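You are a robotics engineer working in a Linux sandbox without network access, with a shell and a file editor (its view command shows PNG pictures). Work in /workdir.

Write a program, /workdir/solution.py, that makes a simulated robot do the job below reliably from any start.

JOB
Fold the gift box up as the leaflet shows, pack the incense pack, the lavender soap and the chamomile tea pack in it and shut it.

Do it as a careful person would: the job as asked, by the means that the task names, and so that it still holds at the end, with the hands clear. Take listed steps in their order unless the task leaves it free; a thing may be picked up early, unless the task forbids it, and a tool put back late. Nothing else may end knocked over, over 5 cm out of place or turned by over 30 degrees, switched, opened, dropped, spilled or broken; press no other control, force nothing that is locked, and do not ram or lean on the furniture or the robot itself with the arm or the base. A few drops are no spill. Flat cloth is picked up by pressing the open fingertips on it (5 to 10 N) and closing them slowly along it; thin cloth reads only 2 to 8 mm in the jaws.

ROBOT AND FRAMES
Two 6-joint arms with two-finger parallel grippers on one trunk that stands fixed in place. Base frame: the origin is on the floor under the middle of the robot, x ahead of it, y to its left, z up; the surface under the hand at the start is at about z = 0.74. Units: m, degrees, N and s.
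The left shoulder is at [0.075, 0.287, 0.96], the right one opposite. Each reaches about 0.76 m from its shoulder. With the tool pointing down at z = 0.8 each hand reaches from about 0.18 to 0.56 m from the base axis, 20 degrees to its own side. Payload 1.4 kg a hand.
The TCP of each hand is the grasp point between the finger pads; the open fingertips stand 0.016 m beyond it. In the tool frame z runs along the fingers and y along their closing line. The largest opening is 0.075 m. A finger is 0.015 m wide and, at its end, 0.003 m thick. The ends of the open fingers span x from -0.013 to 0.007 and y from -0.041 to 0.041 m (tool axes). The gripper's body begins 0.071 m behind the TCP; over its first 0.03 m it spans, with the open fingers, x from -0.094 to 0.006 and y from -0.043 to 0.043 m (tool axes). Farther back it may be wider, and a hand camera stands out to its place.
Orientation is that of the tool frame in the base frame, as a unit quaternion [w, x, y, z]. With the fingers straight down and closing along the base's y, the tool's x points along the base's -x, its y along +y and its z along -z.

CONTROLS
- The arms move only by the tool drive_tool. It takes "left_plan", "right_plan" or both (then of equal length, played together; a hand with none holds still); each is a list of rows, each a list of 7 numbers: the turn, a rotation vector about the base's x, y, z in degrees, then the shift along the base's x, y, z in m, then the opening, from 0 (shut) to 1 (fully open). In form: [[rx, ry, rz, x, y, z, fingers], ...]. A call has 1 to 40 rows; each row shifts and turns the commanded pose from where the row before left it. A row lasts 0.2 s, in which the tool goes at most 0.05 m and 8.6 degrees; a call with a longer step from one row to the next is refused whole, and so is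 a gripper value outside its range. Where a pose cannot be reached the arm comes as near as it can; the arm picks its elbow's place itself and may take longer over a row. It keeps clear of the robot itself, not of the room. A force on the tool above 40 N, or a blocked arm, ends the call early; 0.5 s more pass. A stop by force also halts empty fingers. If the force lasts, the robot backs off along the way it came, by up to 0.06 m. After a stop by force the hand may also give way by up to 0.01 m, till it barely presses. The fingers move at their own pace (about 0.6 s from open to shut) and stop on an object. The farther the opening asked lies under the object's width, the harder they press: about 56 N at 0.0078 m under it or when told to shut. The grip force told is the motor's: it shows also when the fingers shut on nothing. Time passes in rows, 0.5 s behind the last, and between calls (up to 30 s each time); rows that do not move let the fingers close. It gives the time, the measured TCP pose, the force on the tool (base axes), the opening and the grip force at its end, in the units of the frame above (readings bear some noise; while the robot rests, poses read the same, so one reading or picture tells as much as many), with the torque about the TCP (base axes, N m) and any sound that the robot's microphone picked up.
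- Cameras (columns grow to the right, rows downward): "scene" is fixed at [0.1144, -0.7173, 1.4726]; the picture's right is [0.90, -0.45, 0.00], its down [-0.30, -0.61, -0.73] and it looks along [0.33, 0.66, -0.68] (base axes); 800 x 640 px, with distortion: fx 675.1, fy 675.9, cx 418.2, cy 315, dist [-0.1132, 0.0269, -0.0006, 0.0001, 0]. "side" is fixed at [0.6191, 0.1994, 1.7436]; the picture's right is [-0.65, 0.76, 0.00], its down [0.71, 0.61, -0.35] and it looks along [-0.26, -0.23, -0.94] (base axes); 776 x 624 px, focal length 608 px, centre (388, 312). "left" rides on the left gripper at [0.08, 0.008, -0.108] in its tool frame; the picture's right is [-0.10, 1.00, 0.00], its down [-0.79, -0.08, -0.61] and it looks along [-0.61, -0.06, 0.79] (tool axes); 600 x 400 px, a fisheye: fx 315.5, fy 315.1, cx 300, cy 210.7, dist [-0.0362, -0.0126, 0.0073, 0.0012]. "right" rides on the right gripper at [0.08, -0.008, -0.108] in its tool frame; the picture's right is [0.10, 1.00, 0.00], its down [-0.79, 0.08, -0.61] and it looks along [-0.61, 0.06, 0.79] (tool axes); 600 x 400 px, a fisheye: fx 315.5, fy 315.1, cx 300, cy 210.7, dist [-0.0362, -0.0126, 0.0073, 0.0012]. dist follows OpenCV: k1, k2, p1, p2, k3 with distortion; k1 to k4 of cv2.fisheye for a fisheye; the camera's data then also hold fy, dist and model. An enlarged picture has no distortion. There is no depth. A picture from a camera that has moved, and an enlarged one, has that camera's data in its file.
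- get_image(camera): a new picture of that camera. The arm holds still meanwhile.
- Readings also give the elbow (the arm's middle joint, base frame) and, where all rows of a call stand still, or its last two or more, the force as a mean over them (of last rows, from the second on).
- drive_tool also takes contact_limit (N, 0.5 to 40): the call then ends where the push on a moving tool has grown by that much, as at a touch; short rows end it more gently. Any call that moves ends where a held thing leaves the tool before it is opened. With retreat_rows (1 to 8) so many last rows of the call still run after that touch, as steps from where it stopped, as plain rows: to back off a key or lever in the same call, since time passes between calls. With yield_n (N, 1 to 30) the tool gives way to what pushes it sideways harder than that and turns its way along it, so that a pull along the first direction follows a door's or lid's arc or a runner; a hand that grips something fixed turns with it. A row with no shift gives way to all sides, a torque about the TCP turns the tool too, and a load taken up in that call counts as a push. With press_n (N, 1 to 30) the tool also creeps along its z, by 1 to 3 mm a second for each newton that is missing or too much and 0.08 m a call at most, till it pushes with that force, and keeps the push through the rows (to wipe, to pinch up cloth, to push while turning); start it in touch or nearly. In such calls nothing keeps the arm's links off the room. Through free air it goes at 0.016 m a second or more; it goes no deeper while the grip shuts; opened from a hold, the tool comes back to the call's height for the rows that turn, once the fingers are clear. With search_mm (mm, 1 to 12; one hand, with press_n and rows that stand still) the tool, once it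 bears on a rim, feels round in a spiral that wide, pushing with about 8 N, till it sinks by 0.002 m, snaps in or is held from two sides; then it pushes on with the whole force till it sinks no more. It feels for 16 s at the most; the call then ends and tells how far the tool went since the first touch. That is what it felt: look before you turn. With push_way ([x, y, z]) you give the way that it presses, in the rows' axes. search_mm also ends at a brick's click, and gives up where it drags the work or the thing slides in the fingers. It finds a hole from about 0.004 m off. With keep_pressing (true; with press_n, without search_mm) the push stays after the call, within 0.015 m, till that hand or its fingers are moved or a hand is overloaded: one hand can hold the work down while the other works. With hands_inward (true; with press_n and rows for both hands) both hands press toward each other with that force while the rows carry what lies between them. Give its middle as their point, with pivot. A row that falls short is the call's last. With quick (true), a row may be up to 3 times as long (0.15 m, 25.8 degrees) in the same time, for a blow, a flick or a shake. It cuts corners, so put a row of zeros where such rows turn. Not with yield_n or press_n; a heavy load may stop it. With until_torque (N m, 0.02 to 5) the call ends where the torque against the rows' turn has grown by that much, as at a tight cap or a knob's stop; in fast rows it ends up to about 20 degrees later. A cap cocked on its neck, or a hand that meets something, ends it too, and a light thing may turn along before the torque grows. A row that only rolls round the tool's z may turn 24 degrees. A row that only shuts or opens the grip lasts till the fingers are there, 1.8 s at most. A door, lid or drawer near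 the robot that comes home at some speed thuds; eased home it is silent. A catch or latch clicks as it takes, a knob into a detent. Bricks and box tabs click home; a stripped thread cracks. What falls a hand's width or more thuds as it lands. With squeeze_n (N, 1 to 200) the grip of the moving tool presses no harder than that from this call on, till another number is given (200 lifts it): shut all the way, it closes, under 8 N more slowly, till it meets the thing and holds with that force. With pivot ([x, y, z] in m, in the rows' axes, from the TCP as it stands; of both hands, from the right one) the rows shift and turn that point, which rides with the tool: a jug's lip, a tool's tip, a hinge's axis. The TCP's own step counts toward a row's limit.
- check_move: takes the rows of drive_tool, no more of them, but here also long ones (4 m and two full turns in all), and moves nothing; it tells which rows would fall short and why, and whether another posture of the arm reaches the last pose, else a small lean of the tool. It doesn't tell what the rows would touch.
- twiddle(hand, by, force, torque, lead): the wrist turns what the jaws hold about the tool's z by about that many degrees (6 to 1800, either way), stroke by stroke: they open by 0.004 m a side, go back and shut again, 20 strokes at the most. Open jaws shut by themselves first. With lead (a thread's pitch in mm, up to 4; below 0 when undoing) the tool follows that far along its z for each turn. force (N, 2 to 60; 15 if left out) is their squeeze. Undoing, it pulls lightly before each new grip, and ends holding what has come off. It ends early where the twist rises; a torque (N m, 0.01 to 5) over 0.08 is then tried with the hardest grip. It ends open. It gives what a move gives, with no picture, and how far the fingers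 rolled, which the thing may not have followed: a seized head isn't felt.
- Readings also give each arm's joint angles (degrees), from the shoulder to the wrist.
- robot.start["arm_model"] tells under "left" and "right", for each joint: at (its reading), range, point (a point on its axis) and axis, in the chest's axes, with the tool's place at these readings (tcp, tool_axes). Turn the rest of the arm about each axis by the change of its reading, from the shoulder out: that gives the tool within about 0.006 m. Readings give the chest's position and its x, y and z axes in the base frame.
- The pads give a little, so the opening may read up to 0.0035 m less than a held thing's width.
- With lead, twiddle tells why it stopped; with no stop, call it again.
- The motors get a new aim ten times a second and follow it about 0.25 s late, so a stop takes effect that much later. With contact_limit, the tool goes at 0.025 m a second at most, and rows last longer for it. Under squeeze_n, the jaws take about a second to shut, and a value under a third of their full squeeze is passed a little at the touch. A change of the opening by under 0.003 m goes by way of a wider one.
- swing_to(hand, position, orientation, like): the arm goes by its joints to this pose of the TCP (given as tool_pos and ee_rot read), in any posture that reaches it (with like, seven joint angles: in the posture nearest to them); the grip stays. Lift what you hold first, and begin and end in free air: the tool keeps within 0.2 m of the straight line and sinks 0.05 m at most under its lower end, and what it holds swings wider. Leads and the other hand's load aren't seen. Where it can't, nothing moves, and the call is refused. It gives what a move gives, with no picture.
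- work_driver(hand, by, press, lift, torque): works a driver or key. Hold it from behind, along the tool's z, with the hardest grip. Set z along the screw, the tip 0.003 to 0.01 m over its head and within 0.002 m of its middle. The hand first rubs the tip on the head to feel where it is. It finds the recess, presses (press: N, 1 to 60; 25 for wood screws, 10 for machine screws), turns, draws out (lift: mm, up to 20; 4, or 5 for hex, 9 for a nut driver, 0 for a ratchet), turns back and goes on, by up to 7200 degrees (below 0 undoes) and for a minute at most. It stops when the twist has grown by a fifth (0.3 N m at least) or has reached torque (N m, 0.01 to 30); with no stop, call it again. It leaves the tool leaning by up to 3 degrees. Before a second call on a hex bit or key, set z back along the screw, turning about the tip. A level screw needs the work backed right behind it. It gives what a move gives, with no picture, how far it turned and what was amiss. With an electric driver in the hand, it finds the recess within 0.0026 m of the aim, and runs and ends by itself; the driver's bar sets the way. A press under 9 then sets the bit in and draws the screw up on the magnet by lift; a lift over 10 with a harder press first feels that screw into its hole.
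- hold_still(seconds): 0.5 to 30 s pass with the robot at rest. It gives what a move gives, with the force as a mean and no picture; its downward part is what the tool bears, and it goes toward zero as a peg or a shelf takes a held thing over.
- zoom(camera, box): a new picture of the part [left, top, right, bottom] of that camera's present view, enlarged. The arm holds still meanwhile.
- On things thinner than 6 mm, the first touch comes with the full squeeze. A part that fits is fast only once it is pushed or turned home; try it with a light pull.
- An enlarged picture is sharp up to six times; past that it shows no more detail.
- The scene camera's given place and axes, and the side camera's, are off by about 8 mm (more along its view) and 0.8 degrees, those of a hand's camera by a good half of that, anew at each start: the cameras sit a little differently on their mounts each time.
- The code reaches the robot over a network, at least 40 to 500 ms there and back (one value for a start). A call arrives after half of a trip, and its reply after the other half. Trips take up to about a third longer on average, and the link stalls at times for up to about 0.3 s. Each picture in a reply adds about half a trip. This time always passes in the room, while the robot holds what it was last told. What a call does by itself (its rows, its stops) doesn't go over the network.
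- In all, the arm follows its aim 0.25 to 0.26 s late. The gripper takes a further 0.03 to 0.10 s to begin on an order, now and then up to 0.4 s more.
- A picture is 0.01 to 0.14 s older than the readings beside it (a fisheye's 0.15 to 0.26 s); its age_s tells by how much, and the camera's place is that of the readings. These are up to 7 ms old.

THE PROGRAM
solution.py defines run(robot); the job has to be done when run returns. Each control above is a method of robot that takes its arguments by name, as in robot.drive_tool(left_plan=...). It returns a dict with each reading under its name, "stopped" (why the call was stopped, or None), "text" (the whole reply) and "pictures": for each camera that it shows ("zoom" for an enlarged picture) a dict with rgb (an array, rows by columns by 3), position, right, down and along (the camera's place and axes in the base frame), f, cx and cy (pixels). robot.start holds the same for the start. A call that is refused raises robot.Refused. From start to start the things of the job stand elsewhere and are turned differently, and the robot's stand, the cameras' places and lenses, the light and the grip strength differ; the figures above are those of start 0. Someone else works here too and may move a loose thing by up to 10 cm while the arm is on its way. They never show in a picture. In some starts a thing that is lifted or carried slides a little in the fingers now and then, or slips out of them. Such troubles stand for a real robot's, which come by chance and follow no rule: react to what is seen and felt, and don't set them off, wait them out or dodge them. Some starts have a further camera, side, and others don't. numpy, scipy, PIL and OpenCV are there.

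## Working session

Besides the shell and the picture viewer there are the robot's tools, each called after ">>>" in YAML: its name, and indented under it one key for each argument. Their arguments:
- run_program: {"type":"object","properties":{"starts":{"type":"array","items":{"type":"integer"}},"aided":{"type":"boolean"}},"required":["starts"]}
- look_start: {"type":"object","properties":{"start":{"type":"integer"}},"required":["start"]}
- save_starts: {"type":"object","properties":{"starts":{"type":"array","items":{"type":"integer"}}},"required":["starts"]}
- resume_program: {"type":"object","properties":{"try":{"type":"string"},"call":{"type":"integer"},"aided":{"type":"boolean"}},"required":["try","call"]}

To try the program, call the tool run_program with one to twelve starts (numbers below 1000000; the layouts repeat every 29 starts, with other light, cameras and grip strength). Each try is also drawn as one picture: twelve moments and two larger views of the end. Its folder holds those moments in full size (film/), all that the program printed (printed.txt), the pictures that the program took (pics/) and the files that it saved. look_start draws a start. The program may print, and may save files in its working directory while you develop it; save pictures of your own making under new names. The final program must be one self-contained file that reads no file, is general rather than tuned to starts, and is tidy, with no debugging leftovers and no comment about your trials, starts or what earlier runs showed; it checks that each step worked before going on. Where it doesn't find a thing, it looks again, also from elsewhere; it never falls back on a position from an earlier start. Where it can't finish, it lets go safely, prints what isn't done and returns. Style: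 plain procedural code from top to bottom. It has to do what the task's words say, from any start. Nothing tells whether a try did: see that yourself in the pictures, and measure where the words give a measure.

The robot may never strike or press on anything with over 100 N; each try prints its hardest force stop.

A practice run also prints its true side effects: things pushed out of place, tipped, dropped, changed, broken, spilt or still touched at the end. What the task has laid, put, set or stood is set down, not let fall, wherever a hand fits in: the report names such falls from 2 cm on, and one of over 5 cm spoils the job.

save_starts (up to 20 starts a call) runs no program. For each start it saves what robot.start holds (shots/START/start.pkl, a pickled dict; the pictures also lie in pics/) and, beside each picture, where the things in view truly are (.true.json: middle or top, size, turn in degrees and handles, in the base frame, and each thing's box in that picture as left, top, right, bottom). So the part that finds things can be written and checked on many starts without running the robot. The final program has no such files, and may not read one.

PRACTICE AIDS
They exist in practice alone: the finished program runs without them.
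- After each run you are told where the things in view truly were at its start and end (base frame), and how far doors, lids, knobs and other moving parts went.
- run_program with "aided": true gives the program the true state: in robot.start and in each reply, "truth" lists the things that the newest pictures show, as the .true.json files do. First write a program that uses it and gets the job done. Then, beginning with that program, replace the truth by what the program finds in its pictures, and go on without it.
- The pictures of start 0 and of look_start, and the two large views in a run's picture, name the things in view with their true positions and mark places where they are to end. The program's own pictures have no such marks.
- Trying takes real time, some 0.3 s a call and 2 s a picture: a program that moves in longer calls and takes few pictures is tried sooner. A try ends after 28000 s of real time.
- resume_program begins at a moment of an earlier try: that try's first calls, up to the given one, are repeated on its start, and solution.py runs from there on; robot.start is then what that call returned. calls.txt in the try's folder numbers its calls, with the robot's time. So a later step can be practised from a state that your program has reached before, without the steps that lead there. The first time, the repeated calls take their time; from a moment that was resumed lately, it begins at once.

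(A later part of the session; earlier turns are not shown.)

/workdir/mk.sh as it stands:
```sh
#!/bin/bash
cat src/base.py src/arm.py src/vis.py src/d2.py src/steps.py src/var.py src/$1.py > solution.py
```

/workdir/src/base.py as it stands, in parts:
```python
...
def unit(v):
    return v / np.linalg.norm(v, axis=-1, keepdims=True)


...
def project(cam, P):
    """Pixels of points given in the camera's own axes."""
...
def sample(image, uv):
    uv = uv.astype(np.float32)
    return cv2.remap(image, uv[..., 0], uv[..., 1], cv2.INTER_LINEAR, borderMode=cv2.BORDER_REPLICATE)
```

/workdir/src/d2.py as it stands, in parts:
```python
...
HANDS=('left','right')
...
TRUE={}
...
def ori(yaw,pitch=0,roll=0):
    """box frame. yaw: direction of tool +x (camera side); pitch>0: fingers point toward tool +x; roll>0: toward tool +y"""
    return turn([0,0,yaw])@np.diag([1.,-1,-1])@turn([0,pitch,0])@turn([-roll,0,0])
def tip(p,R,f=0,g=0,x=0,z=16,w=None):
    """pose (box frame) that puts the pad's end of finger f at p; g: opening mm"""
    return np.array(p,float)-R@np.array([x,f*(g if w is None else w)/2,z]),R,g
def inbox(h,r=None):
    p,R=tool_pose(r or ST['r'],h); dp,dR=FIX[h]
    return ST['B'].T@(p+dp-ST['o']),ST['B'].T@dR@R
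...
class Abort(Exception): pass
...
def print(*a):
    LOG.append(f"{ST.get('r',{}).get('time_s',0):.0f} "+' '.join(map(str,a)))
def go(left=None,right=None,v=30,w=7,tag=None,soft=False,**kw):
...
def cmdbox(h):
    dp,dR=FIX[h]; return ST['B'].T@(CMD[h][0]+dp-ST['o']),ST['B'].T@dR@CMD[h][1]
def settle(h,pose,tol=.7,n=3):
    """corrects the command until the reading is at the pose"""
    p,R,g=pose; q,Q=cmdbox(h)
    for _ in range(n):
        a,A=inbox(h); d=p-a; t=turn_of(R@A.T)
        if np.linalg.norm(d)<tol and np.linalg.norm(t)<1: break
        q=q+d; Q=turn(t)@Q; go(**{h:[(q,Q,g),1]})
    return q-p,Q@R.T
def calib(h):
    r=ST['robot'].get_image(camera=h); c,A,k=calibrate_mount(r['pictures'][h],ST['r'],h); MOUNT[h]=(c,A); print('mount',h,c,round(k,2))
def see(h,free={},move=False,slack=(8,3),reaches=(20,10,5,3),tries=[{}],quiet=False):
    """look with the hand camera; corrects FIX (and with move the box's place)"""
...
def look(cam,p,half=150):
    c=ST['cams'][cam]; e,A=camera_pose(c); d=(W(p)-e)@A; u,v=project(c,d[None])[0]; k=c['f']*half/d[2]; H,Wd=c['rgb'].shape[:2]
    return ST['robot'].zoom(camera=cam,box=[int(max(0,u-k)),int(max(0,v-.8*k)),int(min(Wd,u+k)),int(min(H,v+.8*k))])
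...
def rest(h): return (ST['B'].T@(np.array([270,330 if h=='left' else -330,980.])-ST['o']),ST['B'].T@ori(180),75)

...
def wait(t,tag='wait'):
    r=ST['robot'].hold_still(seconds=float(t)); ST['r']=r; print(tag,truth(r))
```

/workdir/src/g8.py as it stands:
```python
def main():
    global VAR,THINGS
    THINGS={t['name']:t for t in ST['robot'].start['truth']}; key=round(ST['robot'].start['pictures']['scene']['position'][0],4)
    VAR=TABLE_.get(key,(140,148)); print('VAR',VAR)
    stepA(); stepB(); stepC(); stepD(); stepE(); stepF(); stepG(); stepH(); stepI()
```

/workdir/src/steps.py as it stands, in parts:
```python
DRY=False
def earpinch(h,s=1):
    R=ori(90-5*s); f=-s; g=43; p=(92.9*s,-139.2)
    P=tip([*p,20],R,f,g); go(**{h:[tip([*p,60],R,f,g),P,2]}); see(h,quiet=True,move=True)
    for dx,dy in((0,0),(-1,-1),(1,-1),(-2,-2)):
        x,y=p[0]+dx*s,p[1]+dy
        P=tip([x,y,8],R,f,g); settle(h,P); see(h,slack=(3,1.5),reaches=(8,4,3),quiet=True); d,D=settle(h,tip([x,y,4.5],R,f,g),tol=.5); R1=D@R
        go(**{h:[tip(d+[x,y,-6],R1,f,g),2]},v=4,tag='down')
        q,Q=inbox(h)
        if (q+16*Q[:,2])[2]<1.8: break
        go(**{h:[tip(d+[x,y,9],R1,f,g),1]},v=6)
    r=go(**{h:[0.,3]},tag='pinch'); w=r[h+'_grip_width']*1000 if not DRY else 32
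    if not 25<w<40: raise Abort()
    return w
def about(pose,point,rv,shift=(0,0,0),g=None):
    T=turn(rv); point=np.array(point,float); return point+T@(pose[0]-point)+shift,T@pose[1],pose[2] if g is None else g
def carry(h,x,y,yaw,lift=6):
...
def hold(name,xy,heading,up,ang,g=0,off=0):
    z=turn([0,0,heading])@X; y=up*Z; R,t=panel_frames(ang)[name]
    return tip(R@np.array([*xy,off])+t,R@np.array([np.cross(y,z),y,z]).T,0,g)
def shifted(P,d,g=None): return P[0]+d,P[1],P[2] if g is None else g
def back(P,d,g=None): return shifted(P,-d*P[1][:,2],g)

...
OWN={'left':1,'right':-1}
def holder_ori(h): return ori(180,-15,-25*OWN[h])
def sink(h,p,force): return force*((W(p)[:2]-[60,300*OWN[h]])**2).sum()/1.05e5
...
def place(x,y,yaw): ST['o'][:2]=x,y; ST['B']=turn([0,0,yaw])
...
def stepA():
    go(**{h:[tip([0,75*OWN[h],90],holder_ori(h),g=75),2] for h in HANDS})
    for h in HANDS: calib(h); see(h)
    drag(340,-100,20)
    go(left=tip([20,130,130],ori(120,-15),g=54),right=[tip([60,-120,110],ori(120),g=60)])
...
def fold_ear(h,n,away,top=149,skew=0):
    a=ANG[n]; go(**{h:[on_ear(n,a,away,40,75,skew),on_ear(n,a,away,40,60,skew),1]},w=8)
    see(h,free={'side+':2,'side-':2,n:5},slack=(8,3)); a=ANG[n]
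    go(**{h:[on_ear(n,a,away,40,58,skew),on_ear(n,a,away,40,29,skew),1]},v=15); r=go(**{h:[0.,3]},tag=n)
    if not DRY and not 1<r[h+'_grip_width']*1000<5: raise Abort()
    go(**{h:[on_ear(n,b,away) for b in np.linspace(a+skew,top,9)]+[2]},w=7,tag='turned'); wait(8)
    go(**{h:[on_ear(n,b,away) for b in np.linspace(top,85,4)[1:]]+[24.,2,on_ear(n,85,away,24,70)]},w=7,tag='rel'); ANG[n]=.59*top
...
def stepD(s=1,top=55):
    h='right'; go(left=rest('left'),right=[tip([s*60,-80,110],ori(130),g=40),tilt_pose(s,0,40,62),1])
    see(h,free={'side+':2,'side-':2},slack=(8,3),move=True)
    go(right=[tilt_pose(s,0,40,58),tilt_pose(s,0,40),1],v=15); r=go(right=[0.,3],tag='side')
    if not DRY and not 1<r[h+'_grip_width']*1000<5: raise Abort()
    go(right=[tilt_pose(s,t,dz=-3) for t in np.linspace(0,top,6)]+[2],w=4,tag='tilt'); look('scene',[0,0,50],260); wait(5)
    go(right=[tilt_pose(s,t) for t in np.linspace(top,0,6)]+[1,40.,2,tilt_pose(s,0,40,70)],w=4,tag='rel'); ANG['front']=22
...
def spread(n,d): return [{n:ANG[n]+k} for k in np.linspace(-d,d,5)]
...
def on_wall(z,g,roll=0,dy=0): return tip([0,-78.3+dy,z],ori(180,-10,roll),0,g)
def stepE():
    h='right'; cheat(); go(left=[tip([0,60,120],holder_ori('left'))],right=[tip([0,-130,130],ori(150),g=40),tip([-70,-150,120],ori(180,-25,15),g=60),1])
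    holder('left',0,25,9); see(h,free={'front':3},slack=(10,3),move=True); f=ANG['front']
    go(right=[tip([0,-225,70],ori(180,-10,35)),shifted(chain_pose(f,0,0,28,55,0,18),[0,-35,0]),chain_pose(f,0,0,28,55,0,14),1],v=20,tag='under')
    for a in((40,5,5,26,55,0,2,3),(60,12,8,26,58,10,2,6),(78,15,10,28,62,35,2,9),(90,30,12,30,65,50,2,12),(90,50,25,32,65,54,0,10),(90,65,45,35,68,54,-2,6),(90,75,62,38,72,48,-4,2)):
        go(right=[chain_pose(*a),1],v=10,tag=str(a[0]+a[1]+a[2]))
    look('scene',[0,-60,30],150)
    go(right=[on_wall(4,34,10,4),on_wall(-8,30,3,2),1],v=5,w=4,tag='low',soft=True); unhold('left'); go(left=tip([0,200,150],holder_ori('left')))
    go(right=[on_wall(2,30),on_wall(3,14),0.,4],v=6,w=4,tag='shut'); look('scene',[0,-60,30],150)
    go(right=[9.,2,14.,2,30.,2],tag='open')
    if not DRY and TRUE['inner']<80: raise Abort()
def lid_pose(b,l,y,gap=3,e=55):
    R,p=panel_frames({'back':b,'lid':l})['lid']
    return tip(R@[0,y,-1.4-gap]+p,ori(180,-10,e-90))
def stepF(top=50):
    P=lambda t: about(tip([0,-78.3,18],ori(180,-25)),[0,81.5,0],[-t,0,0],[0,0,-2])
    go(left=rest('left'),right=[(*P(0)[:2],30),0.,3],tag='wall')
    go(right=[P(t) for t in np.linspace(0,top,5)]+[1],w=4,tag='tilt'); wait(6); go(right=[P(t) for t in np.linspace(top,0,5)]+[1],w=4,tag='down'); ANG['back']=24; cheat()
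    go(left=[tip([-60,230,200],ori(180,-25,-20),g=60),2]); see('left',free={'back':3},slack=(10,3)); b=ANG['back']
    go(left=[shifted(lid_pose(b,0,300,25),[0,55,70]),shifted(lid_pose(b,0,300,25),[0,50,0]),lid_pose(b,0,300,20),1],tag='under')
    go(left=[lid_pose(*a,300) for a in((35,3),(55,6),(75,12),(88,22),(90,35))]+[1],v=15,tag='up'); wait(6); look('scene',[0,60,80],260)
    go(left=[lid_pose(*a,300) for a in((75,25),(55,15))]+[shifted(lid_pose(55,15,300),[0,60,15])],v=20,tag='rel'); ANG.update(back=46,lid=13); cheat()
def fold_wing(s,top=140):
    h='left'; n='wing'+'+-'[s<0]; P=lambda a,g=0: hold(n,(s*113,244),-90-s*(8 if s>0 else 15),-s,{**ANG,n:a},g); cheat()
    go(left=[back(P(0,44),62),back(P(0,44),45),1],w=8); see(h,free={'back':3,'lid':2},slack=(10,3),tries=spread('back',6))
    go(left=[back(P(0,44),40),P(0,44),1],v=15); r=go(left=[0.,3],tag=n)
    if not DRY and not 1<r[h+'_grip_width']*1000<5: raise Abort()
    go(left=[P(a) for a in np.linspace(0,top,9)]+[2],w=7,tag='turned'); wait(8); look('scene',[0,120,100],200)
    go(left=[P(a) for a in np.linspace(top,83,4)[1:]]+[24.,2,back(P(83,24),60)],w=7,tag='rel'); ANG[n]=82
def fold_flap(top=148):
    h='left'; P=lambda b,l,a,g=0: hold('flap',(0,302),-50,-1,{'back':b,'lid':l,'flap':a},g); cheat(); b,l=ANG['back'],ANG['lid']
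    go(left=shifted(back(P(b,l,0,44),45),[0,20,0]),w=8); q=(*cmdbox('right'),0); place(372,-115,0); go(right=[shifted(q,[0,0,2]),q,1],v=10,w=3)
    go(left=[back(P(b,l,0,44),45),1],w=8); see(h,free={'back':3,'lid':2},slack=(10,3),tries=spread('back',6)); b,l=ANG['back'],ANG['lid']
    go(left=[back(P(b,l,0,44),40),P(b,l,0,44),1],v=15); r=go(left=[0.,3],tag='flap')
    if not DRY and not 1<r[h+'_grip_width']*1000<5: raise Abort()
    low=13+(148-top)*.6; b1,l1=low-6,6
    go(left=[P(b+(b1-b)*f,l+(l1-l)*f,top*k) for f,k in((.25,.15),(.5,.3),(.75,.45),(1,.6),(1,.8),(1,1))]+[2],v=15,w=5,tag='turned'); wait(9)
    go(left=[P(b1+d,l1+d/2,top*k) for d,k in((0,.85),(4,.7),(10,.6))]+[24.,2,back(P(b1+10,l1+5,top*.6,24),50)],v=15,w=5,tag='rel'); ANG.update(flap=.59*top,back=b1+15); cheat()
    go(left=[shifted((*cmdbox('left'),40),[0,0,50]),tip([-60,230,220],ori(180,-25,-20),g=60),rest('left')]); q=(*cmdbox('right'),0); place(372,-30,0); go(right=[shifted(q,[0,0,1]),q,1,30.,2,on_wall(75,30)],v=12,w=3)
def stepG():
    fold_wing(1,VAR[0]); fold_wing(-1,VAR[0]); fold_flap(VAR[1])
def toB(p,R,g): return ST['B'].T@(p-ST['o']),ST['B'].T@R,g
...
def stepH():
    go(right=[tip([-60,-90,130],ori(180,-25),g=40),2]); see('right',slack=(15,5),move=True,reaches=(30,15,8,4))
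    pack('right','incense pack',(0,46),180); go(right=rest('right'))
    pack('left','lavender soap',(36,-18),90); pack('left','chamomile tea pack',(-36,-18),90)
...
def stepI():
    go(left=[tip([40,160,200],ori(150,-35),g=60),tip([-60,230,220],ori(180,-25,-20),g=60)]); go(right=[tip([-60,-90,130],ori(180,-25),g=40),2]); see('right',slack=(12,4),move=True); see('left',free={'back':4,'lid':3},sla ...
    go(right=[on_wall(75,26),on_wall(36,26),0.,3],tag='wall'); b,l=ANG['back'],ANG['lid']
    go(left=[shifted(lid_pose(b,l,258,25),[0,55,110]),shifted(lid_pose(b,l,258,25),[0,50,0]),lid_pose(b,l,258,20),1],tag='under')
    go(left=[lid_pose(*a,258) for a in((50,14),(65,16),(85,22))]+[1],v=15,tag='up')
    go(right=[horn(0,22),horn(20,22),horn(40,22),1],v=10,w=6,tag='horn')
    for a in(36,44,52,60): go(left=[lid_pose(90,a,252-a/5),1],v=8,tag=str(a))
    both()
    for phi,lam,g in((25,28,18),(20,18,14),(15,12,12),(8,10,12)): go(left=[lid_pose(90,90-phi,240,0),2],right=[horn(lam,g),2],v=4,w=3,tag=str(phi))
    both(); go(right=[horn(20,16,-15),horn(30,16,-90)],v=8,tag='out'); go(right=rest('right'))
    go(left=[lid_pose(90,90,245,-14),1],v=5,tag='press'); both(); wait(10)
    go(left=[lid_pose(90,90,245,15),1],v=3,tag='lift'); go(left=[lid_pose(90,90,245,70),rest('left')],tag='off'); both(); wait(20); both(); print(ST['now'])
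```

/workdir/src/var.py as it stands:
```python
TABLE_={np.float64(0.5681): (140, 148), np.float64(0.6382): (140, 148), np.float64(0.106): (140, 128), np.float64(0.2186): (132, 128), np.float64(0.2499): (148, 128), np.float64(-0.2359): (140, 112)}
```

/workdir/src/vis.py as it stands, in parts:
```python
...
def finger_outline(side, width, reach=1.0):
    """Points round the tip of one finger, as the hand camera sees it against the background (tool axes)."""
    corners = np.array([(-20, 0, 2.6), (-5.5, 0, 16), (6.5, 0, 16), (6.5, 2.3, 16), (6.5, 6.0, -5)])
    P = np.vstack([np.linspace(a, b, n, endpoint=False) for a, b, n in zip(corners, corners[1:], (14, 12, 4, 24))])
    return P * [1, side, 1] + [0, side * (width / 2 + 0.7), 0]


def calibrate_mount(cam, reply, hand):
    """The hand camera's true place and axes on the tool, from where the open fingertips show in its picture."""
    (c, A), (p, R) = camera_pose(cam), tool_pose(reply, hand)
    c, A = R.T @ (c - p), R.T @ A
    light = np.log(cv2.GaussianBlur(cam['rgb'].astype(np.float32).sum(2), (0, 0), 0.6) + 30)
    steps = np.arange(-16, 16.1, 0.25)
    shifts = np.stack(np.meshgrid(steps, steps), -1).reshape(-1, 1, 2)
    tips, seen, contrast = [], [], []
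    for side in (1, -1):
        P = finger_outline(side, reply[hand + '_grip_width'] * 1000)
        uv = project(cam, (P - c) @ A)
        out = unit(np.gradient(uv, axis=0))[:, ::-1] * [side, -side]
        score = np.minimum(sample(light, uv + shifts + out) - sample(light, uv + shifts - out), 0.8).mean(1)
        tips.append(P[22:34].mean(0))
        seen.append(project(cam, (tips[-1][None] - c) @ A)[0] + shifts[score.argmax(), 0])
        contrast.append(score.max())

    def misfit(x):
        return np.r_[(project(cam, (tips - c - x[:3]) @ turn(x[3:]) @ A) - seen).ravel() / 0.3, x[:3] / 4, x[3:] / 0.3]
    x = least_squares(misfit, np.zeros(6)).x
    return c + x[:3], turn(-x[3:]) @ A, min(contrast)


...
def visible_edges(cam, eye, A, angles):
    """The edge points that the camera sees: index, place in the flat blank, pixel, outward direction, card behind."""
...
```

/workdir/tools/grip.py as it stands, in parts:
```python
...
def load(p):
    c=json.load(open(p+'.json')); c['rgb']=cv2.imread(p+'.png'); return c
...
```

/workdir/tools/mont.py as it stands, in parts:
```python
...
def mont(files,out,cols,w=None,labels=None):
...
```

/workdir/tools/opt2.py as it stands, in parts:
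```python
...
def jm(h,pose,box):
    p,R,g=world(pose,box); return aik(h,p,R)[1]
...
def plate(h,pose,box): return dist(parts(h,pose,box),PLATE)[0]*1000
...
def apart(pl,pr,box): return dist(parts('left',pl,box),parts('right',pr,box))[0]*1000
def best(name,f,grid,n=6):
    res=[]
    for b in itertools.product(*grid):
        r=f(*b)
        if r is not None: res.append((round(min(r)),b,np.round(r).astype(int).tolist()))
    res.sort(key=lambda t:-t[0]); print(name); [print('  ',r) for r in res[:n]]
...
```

View /workdir/v/a.jpg

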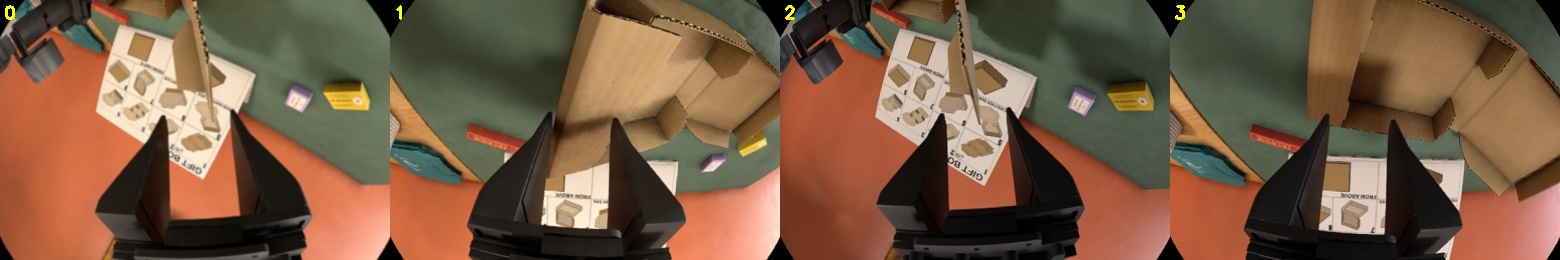

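```bash
cd /workdir; grep mount runs/055_start*/log.txt | cut -c10-; cat > w/ep.py <<'E'
import sys,pickle
sys.path.insert(0,'/workdir/tools')
from refit import *
ims=[]
for s,i in eval(sys.argv[2]):
    L=pickle.load(open(f'/workdir/runs/{sys.argv[1]}_start{s}/log.pkl','rb')); e=L[i]; cam=e['cam']; c,A=e['mount']; f=e['fit']
    k=5; im=cv2.resize(cam['rgb'][...,::-1],None,fx=k,fy=k,interpolation=cv2.INTER_CUBIC)
    for side in(1,-1):
        for q in project(cam,(finger_outline(side,e['read'][e['h']+'_grip_width']*1000)-c)@A): cv2.circle(im,tuple(((q+.5)*k).astype(int)),1,(0,255,255),-1)
    for q in visible_edges(cam,f['eye'],f['A'],f['angles'])[2]: cv2.circle(im,tuple(((q+.5)*k).astype(int)),2,(0,255,0),-1)
    R1=f['A']@A.T; print(s,i,f['good'],f['seen'],f['spread'],f['eye']-R1@c+16*R1[:,2],f['eye']-R1@c-e['p'])
    ims.append(im[130*k:240*k,220*k:380*k])
mont(ims,'/workdir/v/a.jpg',2,760,list(range(len(ims))))
E
python3 w/ep.py 055 "[(208,4),(208,5),(121,4),(92,4)]"; grep -h ' down \| pinch   r' runs/055_start{63,92,121,150,179}/log.txt | grep -v top | sed -E 's/ T\[[^]]*\]//g; s/\|.*//' 
```

```text
start121/log.txt:2 mount left [  79.5   11.6 -111.7] 0.34
start121/log.txt:2 mount right [  83.3   -6.8 -106.6] 0.4
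start150/log.txt:4 mount left [  78.8    7.  -108.5] 0.55
start150/log.txt:4 mount right [ 77.   -4.4 -97.7] 0.52
start179/log.txt:4 mount left [  86.7   11.2 -108.2] 0.36
start179/log.txt:4 mount right [  86.9   -4.2 -111.2] 0.46
start208/log.txt:5 mount left [  74.3    3.7 -101.3] 0.45
start208/log.txt:5 mount right [  81.1  -10.8 -103.6] 0.4
start63/log.txt:4 mount left [  77.     6.  -102.7] 0.45
start63/log.txt:4 mount right [ 76.1  -5.  -98.5] 0.43
start92/log.txt:5 mount left [  77.2    5.2 -109.3] 0.58
start92/log.txt:5 mount right [  87.2   -2.6 -109.4] 0.43
208 4 71 71 [0.2 0.8 0.8 0.6 0.3 0.2] [ 113.5 -140.     5.9] [0.7 1.5 0.4]
208 5 72 72 [0.2 0.6 0.7 0.6 0.3 0.2] [ 114.2 -143.2    8.4] [-0.2 -0.5  0. ]
121 4 76 77 [0.3 1.  1.  0.6 0.3 0.2] [ 112.9 -139.3   23.2] [-2.3  1.7  1.3]
92 4 79 80 [0.2 1.  1.1 0.6 0.4 0.2] [ 113.  -138.    24.5] [-2.9  2.4  2.1]
37 down    r e[ 2 -2 8] a1 F[-2 -1 3] w42.5 g0 tip[ 115 -142  0] 
38 pinch   r e[ 0 -1 8] a0 F[-0 -0 4] w32.0 g57 tip[ 114 -141  0] 
96 down    r e[1 0 6] a0 F[-2 -1 11] w43.0 g0 tip[-113 -141  -0] 
98 pinch   r e[-0 1 6] a0 F[-2 -2 12] w32.5 g57 tip[-115 -141  -0] 
43 down    r e[ 1 -1 9] a0 F[-1 0 4] w43.2 g0 tip[ 115 -141  0] 
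45 pinch   r e[ 0 -1 9] a0 F[-2 -0 3] w32.2 g57 tip[ 114 -141  0] 
107 down    r e[0 0 6] a0 F[-4 -1 11] w43.4 g0 tip[-113 -141  -0] 
109 pinch   r e[-0 0 6] a1 F[-3 -1 10] w32.6 g57 tip[-114 -141  -0] 
370 down    r e[-1 -1 -3] a1 F[-1 -0 1] w8.5 g57 tip[ -1 -80 13] 
33 down    r e[ 0 -1 7] a0 F[-2 1 4] w43.2 g0 tip[ 115 -142  1] 
35 pinch   r e[ 1 -1 7] a0 F[ 0 -1 3] w31.8 g57 tip[ 116 -141  1] 
89 down    r e[0 0 6] a0 F[-3 -1 13] w42.8 g0 tip[-114 -141  0] 
91 pinch   r e[-0 0 6] a1 F[-1 -2 13] w32.5 g57 tip[-114 -141  0] 
332 down    r e[ 0 2 -2] a1 F[0 0 1] w8.7 g57 tip[ 0 -76 14] 
50 down    r e[ 0 1 10] a0 F[-2 0 4] w42.7 g0 tip[ 114 -141  2] 
61 down    r e[1 1 8] a0 F[-1 1 3] w42.7 g1 tip[ 114 -142  -1] 
63 pinch   r e[1 1 8] a0 F[ 0 -0 2] w31.8 g57 tip[ 114 -142  -1] 
123 down    r e[-0 -1 4] a1 F[-2 -1 10] w43.2 g0 tip[-114 -141  -1] 
125 pinch   r e[-1 -1 4] a1 F[ 1 -1 10] w32.1 g58 tip[-115 -141  -1] 
56 down    r e[ 1 2 12] a1 F[-1 1 5] w42.8 g0 tip[ 117 -142  2] 
58 pinch   r e[-2 3 12] a1 F[-1 -0 5] w32.3 g57 tip[ 113 -141  1] 
119 down    r e[-0 -2 6] a0 F[-2 -1 13] w42.9 g0 tip[-114 -141  1] 
121 pinch   r e[-5 -1 6] a1 F[-2 -3 13] w31.6 g57 tip[-119 -141  1] 
```

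View /workdir/v/a.jpg

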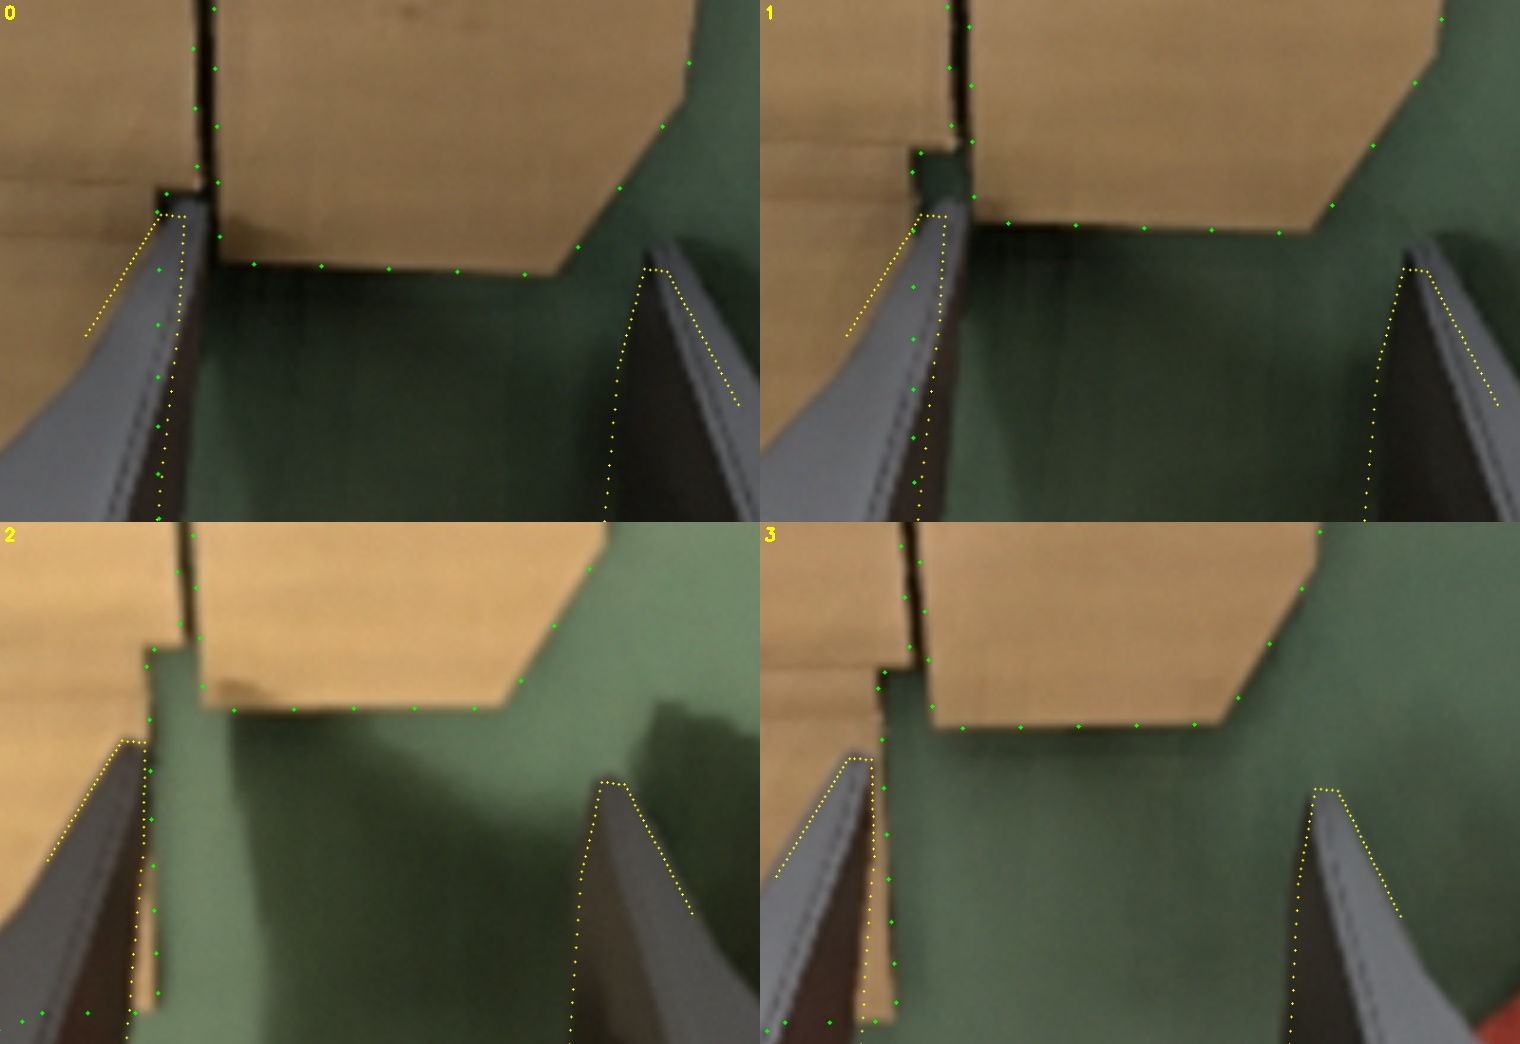

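```bash
cd /workdir; cat > w/cal.py <<'E'
import sys,pickle,glob
sys.path.insert(0,'/workdir/tools')
from refit import *
def calibrate2(cam,width,nominal):
    c,A=nominal
    rgb=cv2.GaussianBlur(cam['rgb'].astype(np.float32),(0,0),0.6)
    tint=(rgb[...,0]-rgb[...,2])
    steps=np.arange(-16,16.1,0.25); shifts=np.stack(np.meshgrid(steps,steps),-1).reshape(-1,1,2)
    res=[]
    for side in(1,-1):
        P=finger_outline(side,width); uv=project(cam,(P-c)@A); out=unit(np.gradient(uv,axis=0))[:,::-1]*[side,-side]
        score=(sample(tint,uv+shifts+out)-sample(tint,uv+shifts-out)).mean(1)
        res.append((uv+shifts[score.argmax()],score.max()))
    return res
ims=[]
for s in(208,150,63,92,179,121):
    L=pickle.load(open(f'/workdir/runs/055_start{s}/log.pkl','rb'))
    for e in L[:2]:
        cam=e['cam']; c,A=e['mount']; k=4; im=cv2.resize(cam['rgb'][...,::-1],None,fx=k,fy=k,interpolation=cv2.INTER_CUBIC); w=e['read'][e['h']+'_grip_width']*1000
        for side in(1,-1):
            for q in project(cam,(finger_outline(side,w)-c)@A): cv2.circle(im,tuple(((q+.5)*k).astype(int)),1,(0,255,255),-1)
        ims.append(im[140*k:260*k,180*k:420*k])
mont(ims,'/workdir/v/a.jpg',3,520,list(range(len(ims))))
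E
python3 w/cal.py
```

```text
(no output)
```

View /workdir/v/a.jpg

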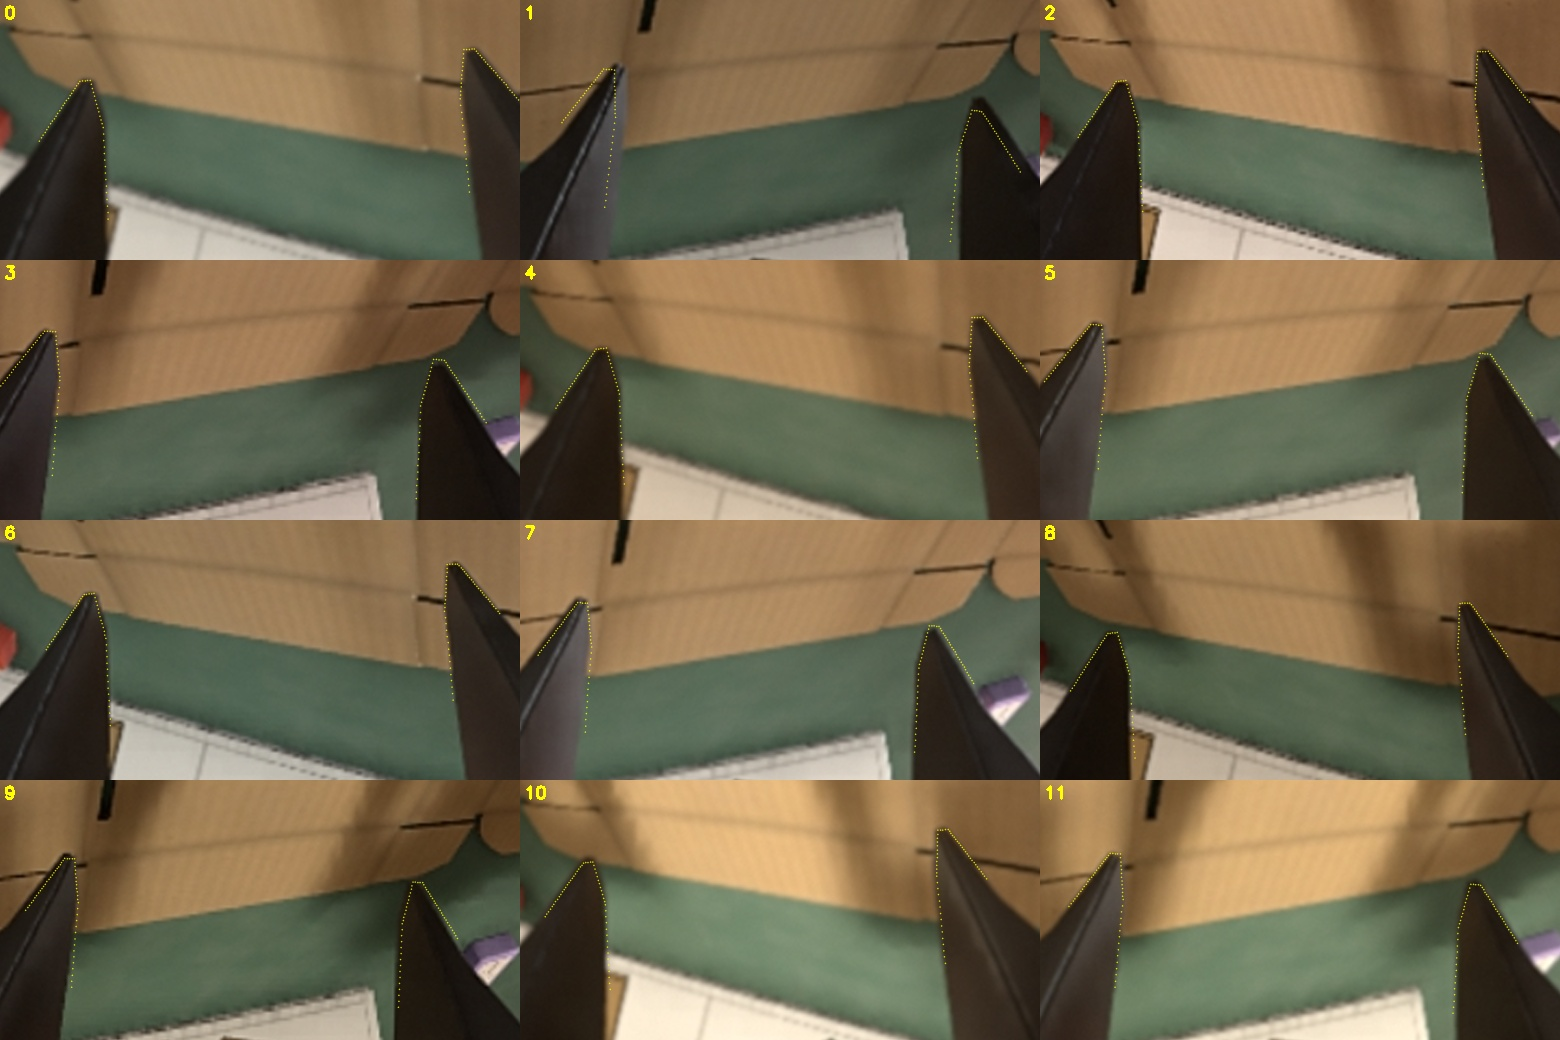

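```bash
cd /workdir; python3 - <<'E'
s=open('src/vis.py').read()
s=s.replace("""    light = np.log(cv2.GaussianBlur(cam['rgb'].astype(np.float32).sum(2), (0, 0), 0.6) + 30)
""","""    rgb = cv2.GaussianBlur(cam['rgb'].astype(np.float32), (0, 0), 0.6)
    tint = rgb[..., 0] - rgb[..., 2]
""").replace("""score = np.minimum(sample(light, uv + shifts + out) - sample(light, uv + shifts - out), 0.8).mean(1)""","""score = (sample(tint, uv + shifts + out) - sample(tint, uv + shifts - out)).mean(1)""")
open('src/vis.py','w').write(s)
s=open('src/steps.py').read()
i=s.index('def earpinch'); j=s.index('def about')
s=s[:i]+'''def earpinch(h,s=1):
    R=ori(90-5*s); f=-s; g=43; p=(92.9*s,-139.2)
    go(**{h:[tip([*p,60],R,f,g),tip([*p,20],R,f,g),2]}); see(h,quiet=True,move=True)
    for dx,dy in((0,0),(-.7,-.5),(.7,-.5),(0,-1),(-1.5,-1),(1.5,-1)):
        x,y=p[0]+dx*s,p[1]+dy
        settle(h,tip([x,y,8],R,f,g)); see(h,slack=(4,2),reaches=(12,6,3),quiet=True); d,D=settle(h,tip([x,y,4.5],R,f,g),tol=.5); R1=D@R
        go(**{h:[tip(d+[x,y,-6],R1,f,g),2]},v=4,tag='down')
        q,Q=inbox(h)
        if (q+16*Q[:,2])[2]<3.2:
            r=go(**{h:[0.,3]},tag='pinch'); w=r[h+'_grip_width']*1000 if not DRY else 32
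            if 29<w<36: return w
            go(**{h:[float(g),2]})
        go(**{h:[tip(d+[x,y,12],R1,f,g),1]},v=6)
    raise Abort()
'''+s[j:]
s=s.replace("""    go(**{h:[tip([0,75*OWN[h],90],holder_ori(h),g=75),2] for h in HANDS})
    for h in HANDS: calib(h); see(h)""","""    go(**{h:[tip([-55,20+85*OWN[h],z],ori(180,-10,-10*OWN[h]),g=75) for z in(90,45)]+[3] for h in HANDS})
    for h in HANDS: calib(h); see(h)""")
s=s.replace("""    if not DRY and TRUE['inner']<80: raise Abort()
""","""    if not DRY and TRUE['inner']<80: raise Abort()
    go(right=[on_wall(70,30),tip([0,-76,75],ori(90),g=30),1],w=8); see(h,slack=(10,4),move=True); settle(h,tip([0,-76,62],ori(90)),tol=1.5,n=1); q,Q=cmdbox(h)
    go(right=[(q-[0,0,10+sink(h,[0,-76,0],9)],Q,0),2],v=6,tag='seat'); go(right=[(q+[0,0,10],Q,0),on_wall(72,30)],w=8)
""")
s=s.replace("""go(left=rest('left'),right=[(*P(0)[:2],30),0.,3],tag='wall')""","""go(left=rest('left'),right=[shifted(P(0),[0,0,50],30),(*P(0)[:2],30)]); go(right=[0.,5],tag='wall',squeeze_n=28); place(372,-115,2); go(right=[shifted(P(0),[0,0,3]),1],v=10,w=3)""")
s=s.replace("go(right=[on_wall(75,26),on_wall(36,26),0.,3],tag='wall')","go(right=[on_wall(75,26),on_wall(36,26),0.,5],tag='wall',squeeze_n=20)")
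s=s.replace("P(0,44)","P(0,70)").replace("P(b,l,0,44)","P(b,l,0,70)")
s=s.replace("go(left=shifted(back(P(b,l,0,70),45),[0,20,0]),w=8); q=(*cmdbox('right'),0); place(372,-115,0); go(right=[shifted(q,[0,0,2]),q,1],v=10,w=3)\n    go(left=[back","go(left=[back(P(b,l,0,70),60),back")
s=s.replace("go(right=[shifted(q,[0,0,1]),q,1,30.,2,on_wall(75,30)],v=12,w=3)","go(right=[shifted(q,[0,0,1]),q,1,14.,2,30.,2],v=12,w=3); go(right=[shifted((*cmdbox('right'),30),[0,0,60])],tag='free')")
s=s.replace("see('right',slack=(15,5),move=True,reaches=(30,15,8,4))","see('right',slack=(15,5),move=True,reaches=(30,15,8,4),free={'back':4},tries=spread('back',10))")
s=s.replace("go(left=[lid_pose(90,a,252-a/5),1],v=8,tag=str(a))","go(left=[lid_pose(90,a,252-a/5),1],v=8,tag=str(a) if a>50 else None)")
open('src/steps.py','w').write(s)
import pickle
V=[(149,148),(149,148),(149,128),(149,128),(145,140),(149,112)]
open('src/var.py','w').write('TABLE_='+str({round(float(pickle.load(open(f'shots/{k}/start.pkl','rb'))['pictures']['scene']['position'][0]),4):v for k,v in zip((63,92,121,150,179,208),V)})+'\n')
E
cat > tools/T <<'E'
#!/bin/bash
# T RUN START FROMPATTERN [N]
grep -m1 -A${4:-99} -E "$3" runs/$1_start$2/log.txt | sed -E 's/ T\[[^]]*\]//g; s/  +/ /g; s/box \[([0-9-]+), ([0-9-]+), ([0-9]+)\]/\1,\2/; s/\[ /[/g; s/ g[0-9]+//g' | cut -c1-200
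E
chmod +x tools/T; ./mk.sh g8; python3 tools/dry.py 5
```

```text
call 22 after r 20  table 1 ('hand1', 'left', 12)
call 42 after r 20  table 3 ('hand1', 'left', 12)
call 118 after rel       joints (-17, 'left', 4, [13.0, 69.0, 14.0, 98.0, 58.0, 13.0])
call 119 after rel       joints (-1, 'left', 0, [14.0, 65.0, 25.0, 89.0, 58.0, 14.0])
call 124 after rel       joints (3, 'left', 12, [58.0, -35.0, 150.0, 31.0, 89.0, -115.0])
call 125 after rel       joints (3, 'left', 0, [58.0, -30.0, 152.0, 24.0, 89.0, -115.0]) plate -2 ('f-2', 'plate', 'left', 3)
call 126 after rel       joints (3, 'left', 0, [58.0, -18.0, 154.0, 10.0, 89.0, -115.0])
call 127 after wing-     joints (3, 'left', 0, [58.0, -18.0, 154.0, 10.0, 89.0, -115.0])
dry ok  0.0}
```

```bash
cd /workdir; cat > w/wg.py <<'E'
exec(open('tools/opt2.py').read())
R=tip([0,-78.3,18],ori(180,-25))
for s in(1,-1):
  def f(sk,yaw,cx,cy):
    box=(cx,cy,yaw); n='wing'+'+-'[s<0]; W_=[]
    for b in(34,50):
        P=lambda a,g=0: hold(n,(s*113,244),-90-s*sk,-s,{'back':b,'lid':13,n:a},g)
        W_+=[back(P(0,70),55),P(0,70),P(75),P(150),back(P(85,24),50)]
    j=min(jm('left',p,box) for p in W_)
    if j<0: return None
    return j,min(apart(p,R,box) for p in W_[3::5])-10,min(plate('left',p,box) for p in W_)-3,jm('right',R,box)
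  best(s,f,[(8,15,22),(0,7,14,21),(360,380,400),(-115,-80,-45)],5)
def f(yaw,cx,cy):
    box=(cx,cy,yaw); W_=[shifted(lid_pose(17,0,300,25),[0,50,0]),lid_pose(17,0,300,20),lid_pose(55,6,300),lid_pose(90,35,300),shifted(lid_pose(55,15,300),[0,60,15])]
    T=about(R,[0,81.5,0],[-50,0,0])
    return min(jm('left',p,box) for p in W_),min(plate('left',p,box) for p in W_)-10,apart(W_[3],R,box)-10,min(jm('right',p,box) for p in(R,T))
best('F',f,[(0,7,14),(360,380,400),(-115,-80,-45)],6)
E
python3 w/wg.py
```

```text
1
   (29, (8, 21, 360, -115), [29, 50, 57, 42])
   (27, (8, 21, 360, -80), [27, 50, 57, 46])
   (27, (8, 21, 380, -115), [27, 50, 57, 47])
   (25, (8, 21, 380, -80), [25, 50, 57, 50])
   (24, (8, 21, 400, -115), [24, 50, 57, 52])
-1
   (-18, (15, 7, 400, -115), [4, 50, -18, 48])
   (-22, (22, 7, 400, -115), [4, 50, -22, 48])
   (-31, (8, 7, 360, -115), [5, 50, -31, 38])
   (-31, (8, 14, 360, -115), [6, 50, -31, 40])
   (-31, (8, 14, 360, -80), [1, 50, -31, 44])
F
   (16, (7, 380, -115), [40, 39, 16, 18])
   (16, (7, 400, -115), [45, 50, 16, 19])
   (15, (7, 360, -115), [35, 23, 15, 17])
   (12, (14, 400, -45), [35, 13, 15, 12])
   (11, (14, 400, -80), [33, 11, 17, 22])
   (10, (14, 400, -115), [30, 10, 18, 31])
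```

```bash
cd /workdir; cat > w/wg.py <<'E'
exec(open('tools/opt2.py').read())
R=tip([0,-78.3,18],ori(180,-25))
for s in(-1,):
  def f(sk,yaw,cx,cy,b2):
    box=(cx,cy,yaw); n='wing'+'+-'[s<0]; P=lambda b,a,g=0: hold(n,(s*113,244),-90-s*sk,-s,{'back':b,'lid':13,n:a},g)
    W_=[back(P(40,0,60),50),P(40,0,60),back(P(50,0,60),50),P(45,75),P(b2,150),back(P(45,85,24),50)]
    j=min(jm('left',p,box) for p in W_)
    if j<0: return None
    return j,apart(W_[4],R,box)-10,min(plate('left',p,box) for p in W_[:3])-3,jm('right',R,box)
  best(s,f,[(0,8,15,25),(-7,0,7,14,21),(380,400,420),(-150,-115,-80),(45,)],12)
E
python3 w/wg.py
```

```text
-1
   (4, (15, 7, 420, -150, 45), [7, 50, 4, 50])
   (3, (0, 14, 420, -150, 45), [9, 50, 3, 53])
   (3, (0, 14, 420, -115, 45), [4, 50, 3, 55])
   (2, (15, 7, 420, -115, 45), [2, 50, 4, 53])
   (2, (25, 0, 400, -150, 45), [3, 50, 2, 43])
   (1, (8, 7, 420, -150, 45), [1, 50, 10, 50])
   (0, (0, 14, 400, -150, 45), [13, 50, 0, 48])
   (0, (0, 14, 400, -115, 45), [8, 50, 0, 50])
   (0, (0, 14, 400, -80, 45), [0, 50, 0, 53])
   (0, (0, 21, 420, -150, 45), [24, 50, 0, 56])
   (0, (0, 21, 420, -115, 45), [21, 50, 0, 58])
   (0, (0, 21, 420, -80, 45), [16, 50, 0, 61])
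```

```bash
cd /workdir; cat > w/wg.py <<'E'
exec(open('tools/opt2.py').read())
R=tip([0,-78.3,18],ori(180,-25))
s=-1;n='wing-'
for tot in(55,70,85):
  def f(sk,yaw,cx,cy,t2):
    box=(cx,cy,yaw); P=lambda t,a,g=0: hold(n,(s*113,244),-90-s*sk,-s,{'back':min(45,t-12),'lid':t-min(45,t-12),n:a},g)
    W_=[back(P(tot-4,0,60),50),P(tot-4,0,60),back(P(tot+4,0,60),50),P((tot+t2)/2,75),P(t2,150),back(P(tot,85,24),50)]
    j=min(jm('left',p,box) for p in W_)
    if j<3: return None
    return j,min(plate('left',p,box) for p in W_[:3])-3,jm('right',R,box)
  best(tot,f,[(0,12,25,40),(-10,0,10,20),(380,410),(-150,-115,-70),(tot,tot+20)],5)
E
python3 w/wg.py
```

```text
55
   (-5, (0, 10, 380, -150, 55), [7, -5, 41])
   (-5, (0, 10, 380, -150, 75), [7, -5, 41])
   (-6, (0, 20, 410, -150, 55), [24, -6, 52])
   (-6, (0, 20, 410, -150, 75), [24, -6, 52])
   (-6, (0, 20, 410, -115, 55), [20, -6, 55])
70
   (24, (0, 20, 410, -150, 70), [25, 24, 52])
   (22, (0, 20, 410, -115, 70), [22, 24, 55])
   (17, (0, 20, 410, -70, 70), [17, 24, 59])
   (17, (0, 20, 410, -70, 90), [17, 24, 59])
   (16, (12, 10, 380, -150, 70), [18, 16, 41])
85
   (16, (0, 20, 380, -70, 85), [16, 31, 51])
   (14, (0, 20, 410, -70, 85), [14, 45, 59])
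   (12, (0, 10, 380, -115, 85), [12, 39, 44])
   (11, (0, 20, 380, -115, 85), [11, 31, 47])
   (8, (0, 10, 380, -150, 85), [8, 39, 41])
```

```bash
cd /workdir; for s in 63 150; do tools/T 055 $s ' up ' 13 | grep -v 'wait\|turned'; done
```

```text
354 up l e[-7 8 -3] a1 F[-2 3 -0] w0.0 tip[-7 -5 188] | 368,-117 y8 t1 lid31.4 flap1.8
365 rel l e[-3 2 -2] a1 F[-0 -3 -1] w0.0 tip[-3 233 213] | 368,-118 y8 t0 lid14.2
367 see l 53/64 rms0.59 d[2. -0. -0.] t[2. 1. 0.] back47.6(17) lid13.9(14)
371 wing+ l e[-2 2 -0] a1 F[2 -1 -0] w2.2 tip[111 171 137] | 368,-118 y8 t0 
390 rel l e[-3 2 -3] a1 F[-2 1 -2] w24.1 tip[88 169 203] | 367,-118 y9 t0 lid14.3 wing+82.3 flap-1.4
394 see l 47/65 rms0.65 d[-4. -9. 0.] t[-1. 0. -0.] back43.4(17) lid14.0(14)
398 wing- l e[-3 1 1] a1 F[-1 -0 0] w1.9 tip[-116 179 132] | 367,-118 y8 t0 wing--0.5
417 rel l e[-5 1 -1] a1 F[-3 0 -2] w23.9 tip[-97 176 200] | 366,-119 y8 t0 lid13.3 wing-81.5
424 see l 32/33 rms0.29 d[6. 4. 0.] t[1. -1. 1.] back39.5(17) lid13.0(13)
398 up l e[-7 6 -2] a1 F[-1 2 0] w0.3 tip[-7 -6 190] | 377,-125 y9 t1 lid30.5 flap1.7
409 rel l e[-2 0 -1] a1 F[4 -3 0] w0.3 tip[-2 231 213] | 376,-125 y9 t1 rear-87.9 rear+88.5 lid13.8
411 see l 58/70 rms0.47 d[-3. 11. -1.] t[1. 0. 1.] back47.6(16) lid13.9(14)
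416 wing+ l e[-3 2 3] a1 F[0 1 -0] w2.0 tip[110 170 140] | 376,-125 y9 t1 lid12.9 wing+0.2
436 rel l e[-3 2 -3] a1 F[4 -4 2] w24.0 tip[88 169 203] | 376,-127 y9 t0 lid13.8 wing+77.3
439 see l 64/74 rms0.54 d[-3. -11. 1.] t[-2. -1. -0.] back42.1(16) lid14.4(14)
445 wing- l e[-5 -0 0] a1 F[0 -0 0] w1.9 tip[-118 180 129] | 375,-127 y9 t0 
464 rel l e[-6 -0 -1] a1 F[0 -0 -1] w23.8 tip[-98 178 199] | 376,-127 y9 t0 wing-77.5
472 see l 24/28 rms0.21 d[3. 7. -0.] t[2. -0. 1.] back39.1(16) lid13.2(14)
```

```bash
cd /workdir; python3 - <<'E'
s=open('src/steps.py').read()
s=s.replace("-90-s*(8 if s>0 else 15)","-90-s*(8 if s>0 else 4)").replace("P(0,70)","P(0,58)")
s=s.replace("place(372,-115,2); go(right=[shifted(P(0),[0,0,3]),1],v=10,w=3)","place(388,-118,7); go(right=[shifted(P(0),[0,0,3]),1],v=10,w=3)")
s=s.replace("""    fold_wing(1,VAR[0]); fold_wing(-1,VAR[0]); fold_flap(VAR[1])""","""    shove(400,-125,15); fold_wing(-1,VAR[0]); shove(385,-120,15); fold_wing(1,VAR[0]); shove(372,-115,0); fold_flap(VAR[1])""")
s=s.replace("def stepG","def shove(*at): q=(*cmdbox('right'),0); place(*at); go(right=[shifted(q,[0,0,1]),q,1],v=10,w=3)\ndef stepG")
s=s.replace("tag='up'); wait(6); look('scene',[0,60,80],260)","tag='up'); wait(9)").replace("(90,35))]+[1]","(90,38))]+[1]").replace("ANG.update(back=46,lid=13)","ANG.update(back=47,lid=15)")
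s=s.replace("; wait(8); look('scene',[0,120,100],200)","; wait(8)").replace("; look('scene',[0,0,50],260)","").replace("; look('scene',[0,-60,30],150)","").replace("    look('scene',[0,-60,30],150)\n","")
open('src/steps.py','w').write(s)
E
./mk.sh g8; python3 tools/dry.py 5
```

```text
call 22 after r 20  table 1 ('hand1', 'left', 12)
call 42 after r 20  table 3 ('hand1', 'left', 12)
dry ok  0.0}
```

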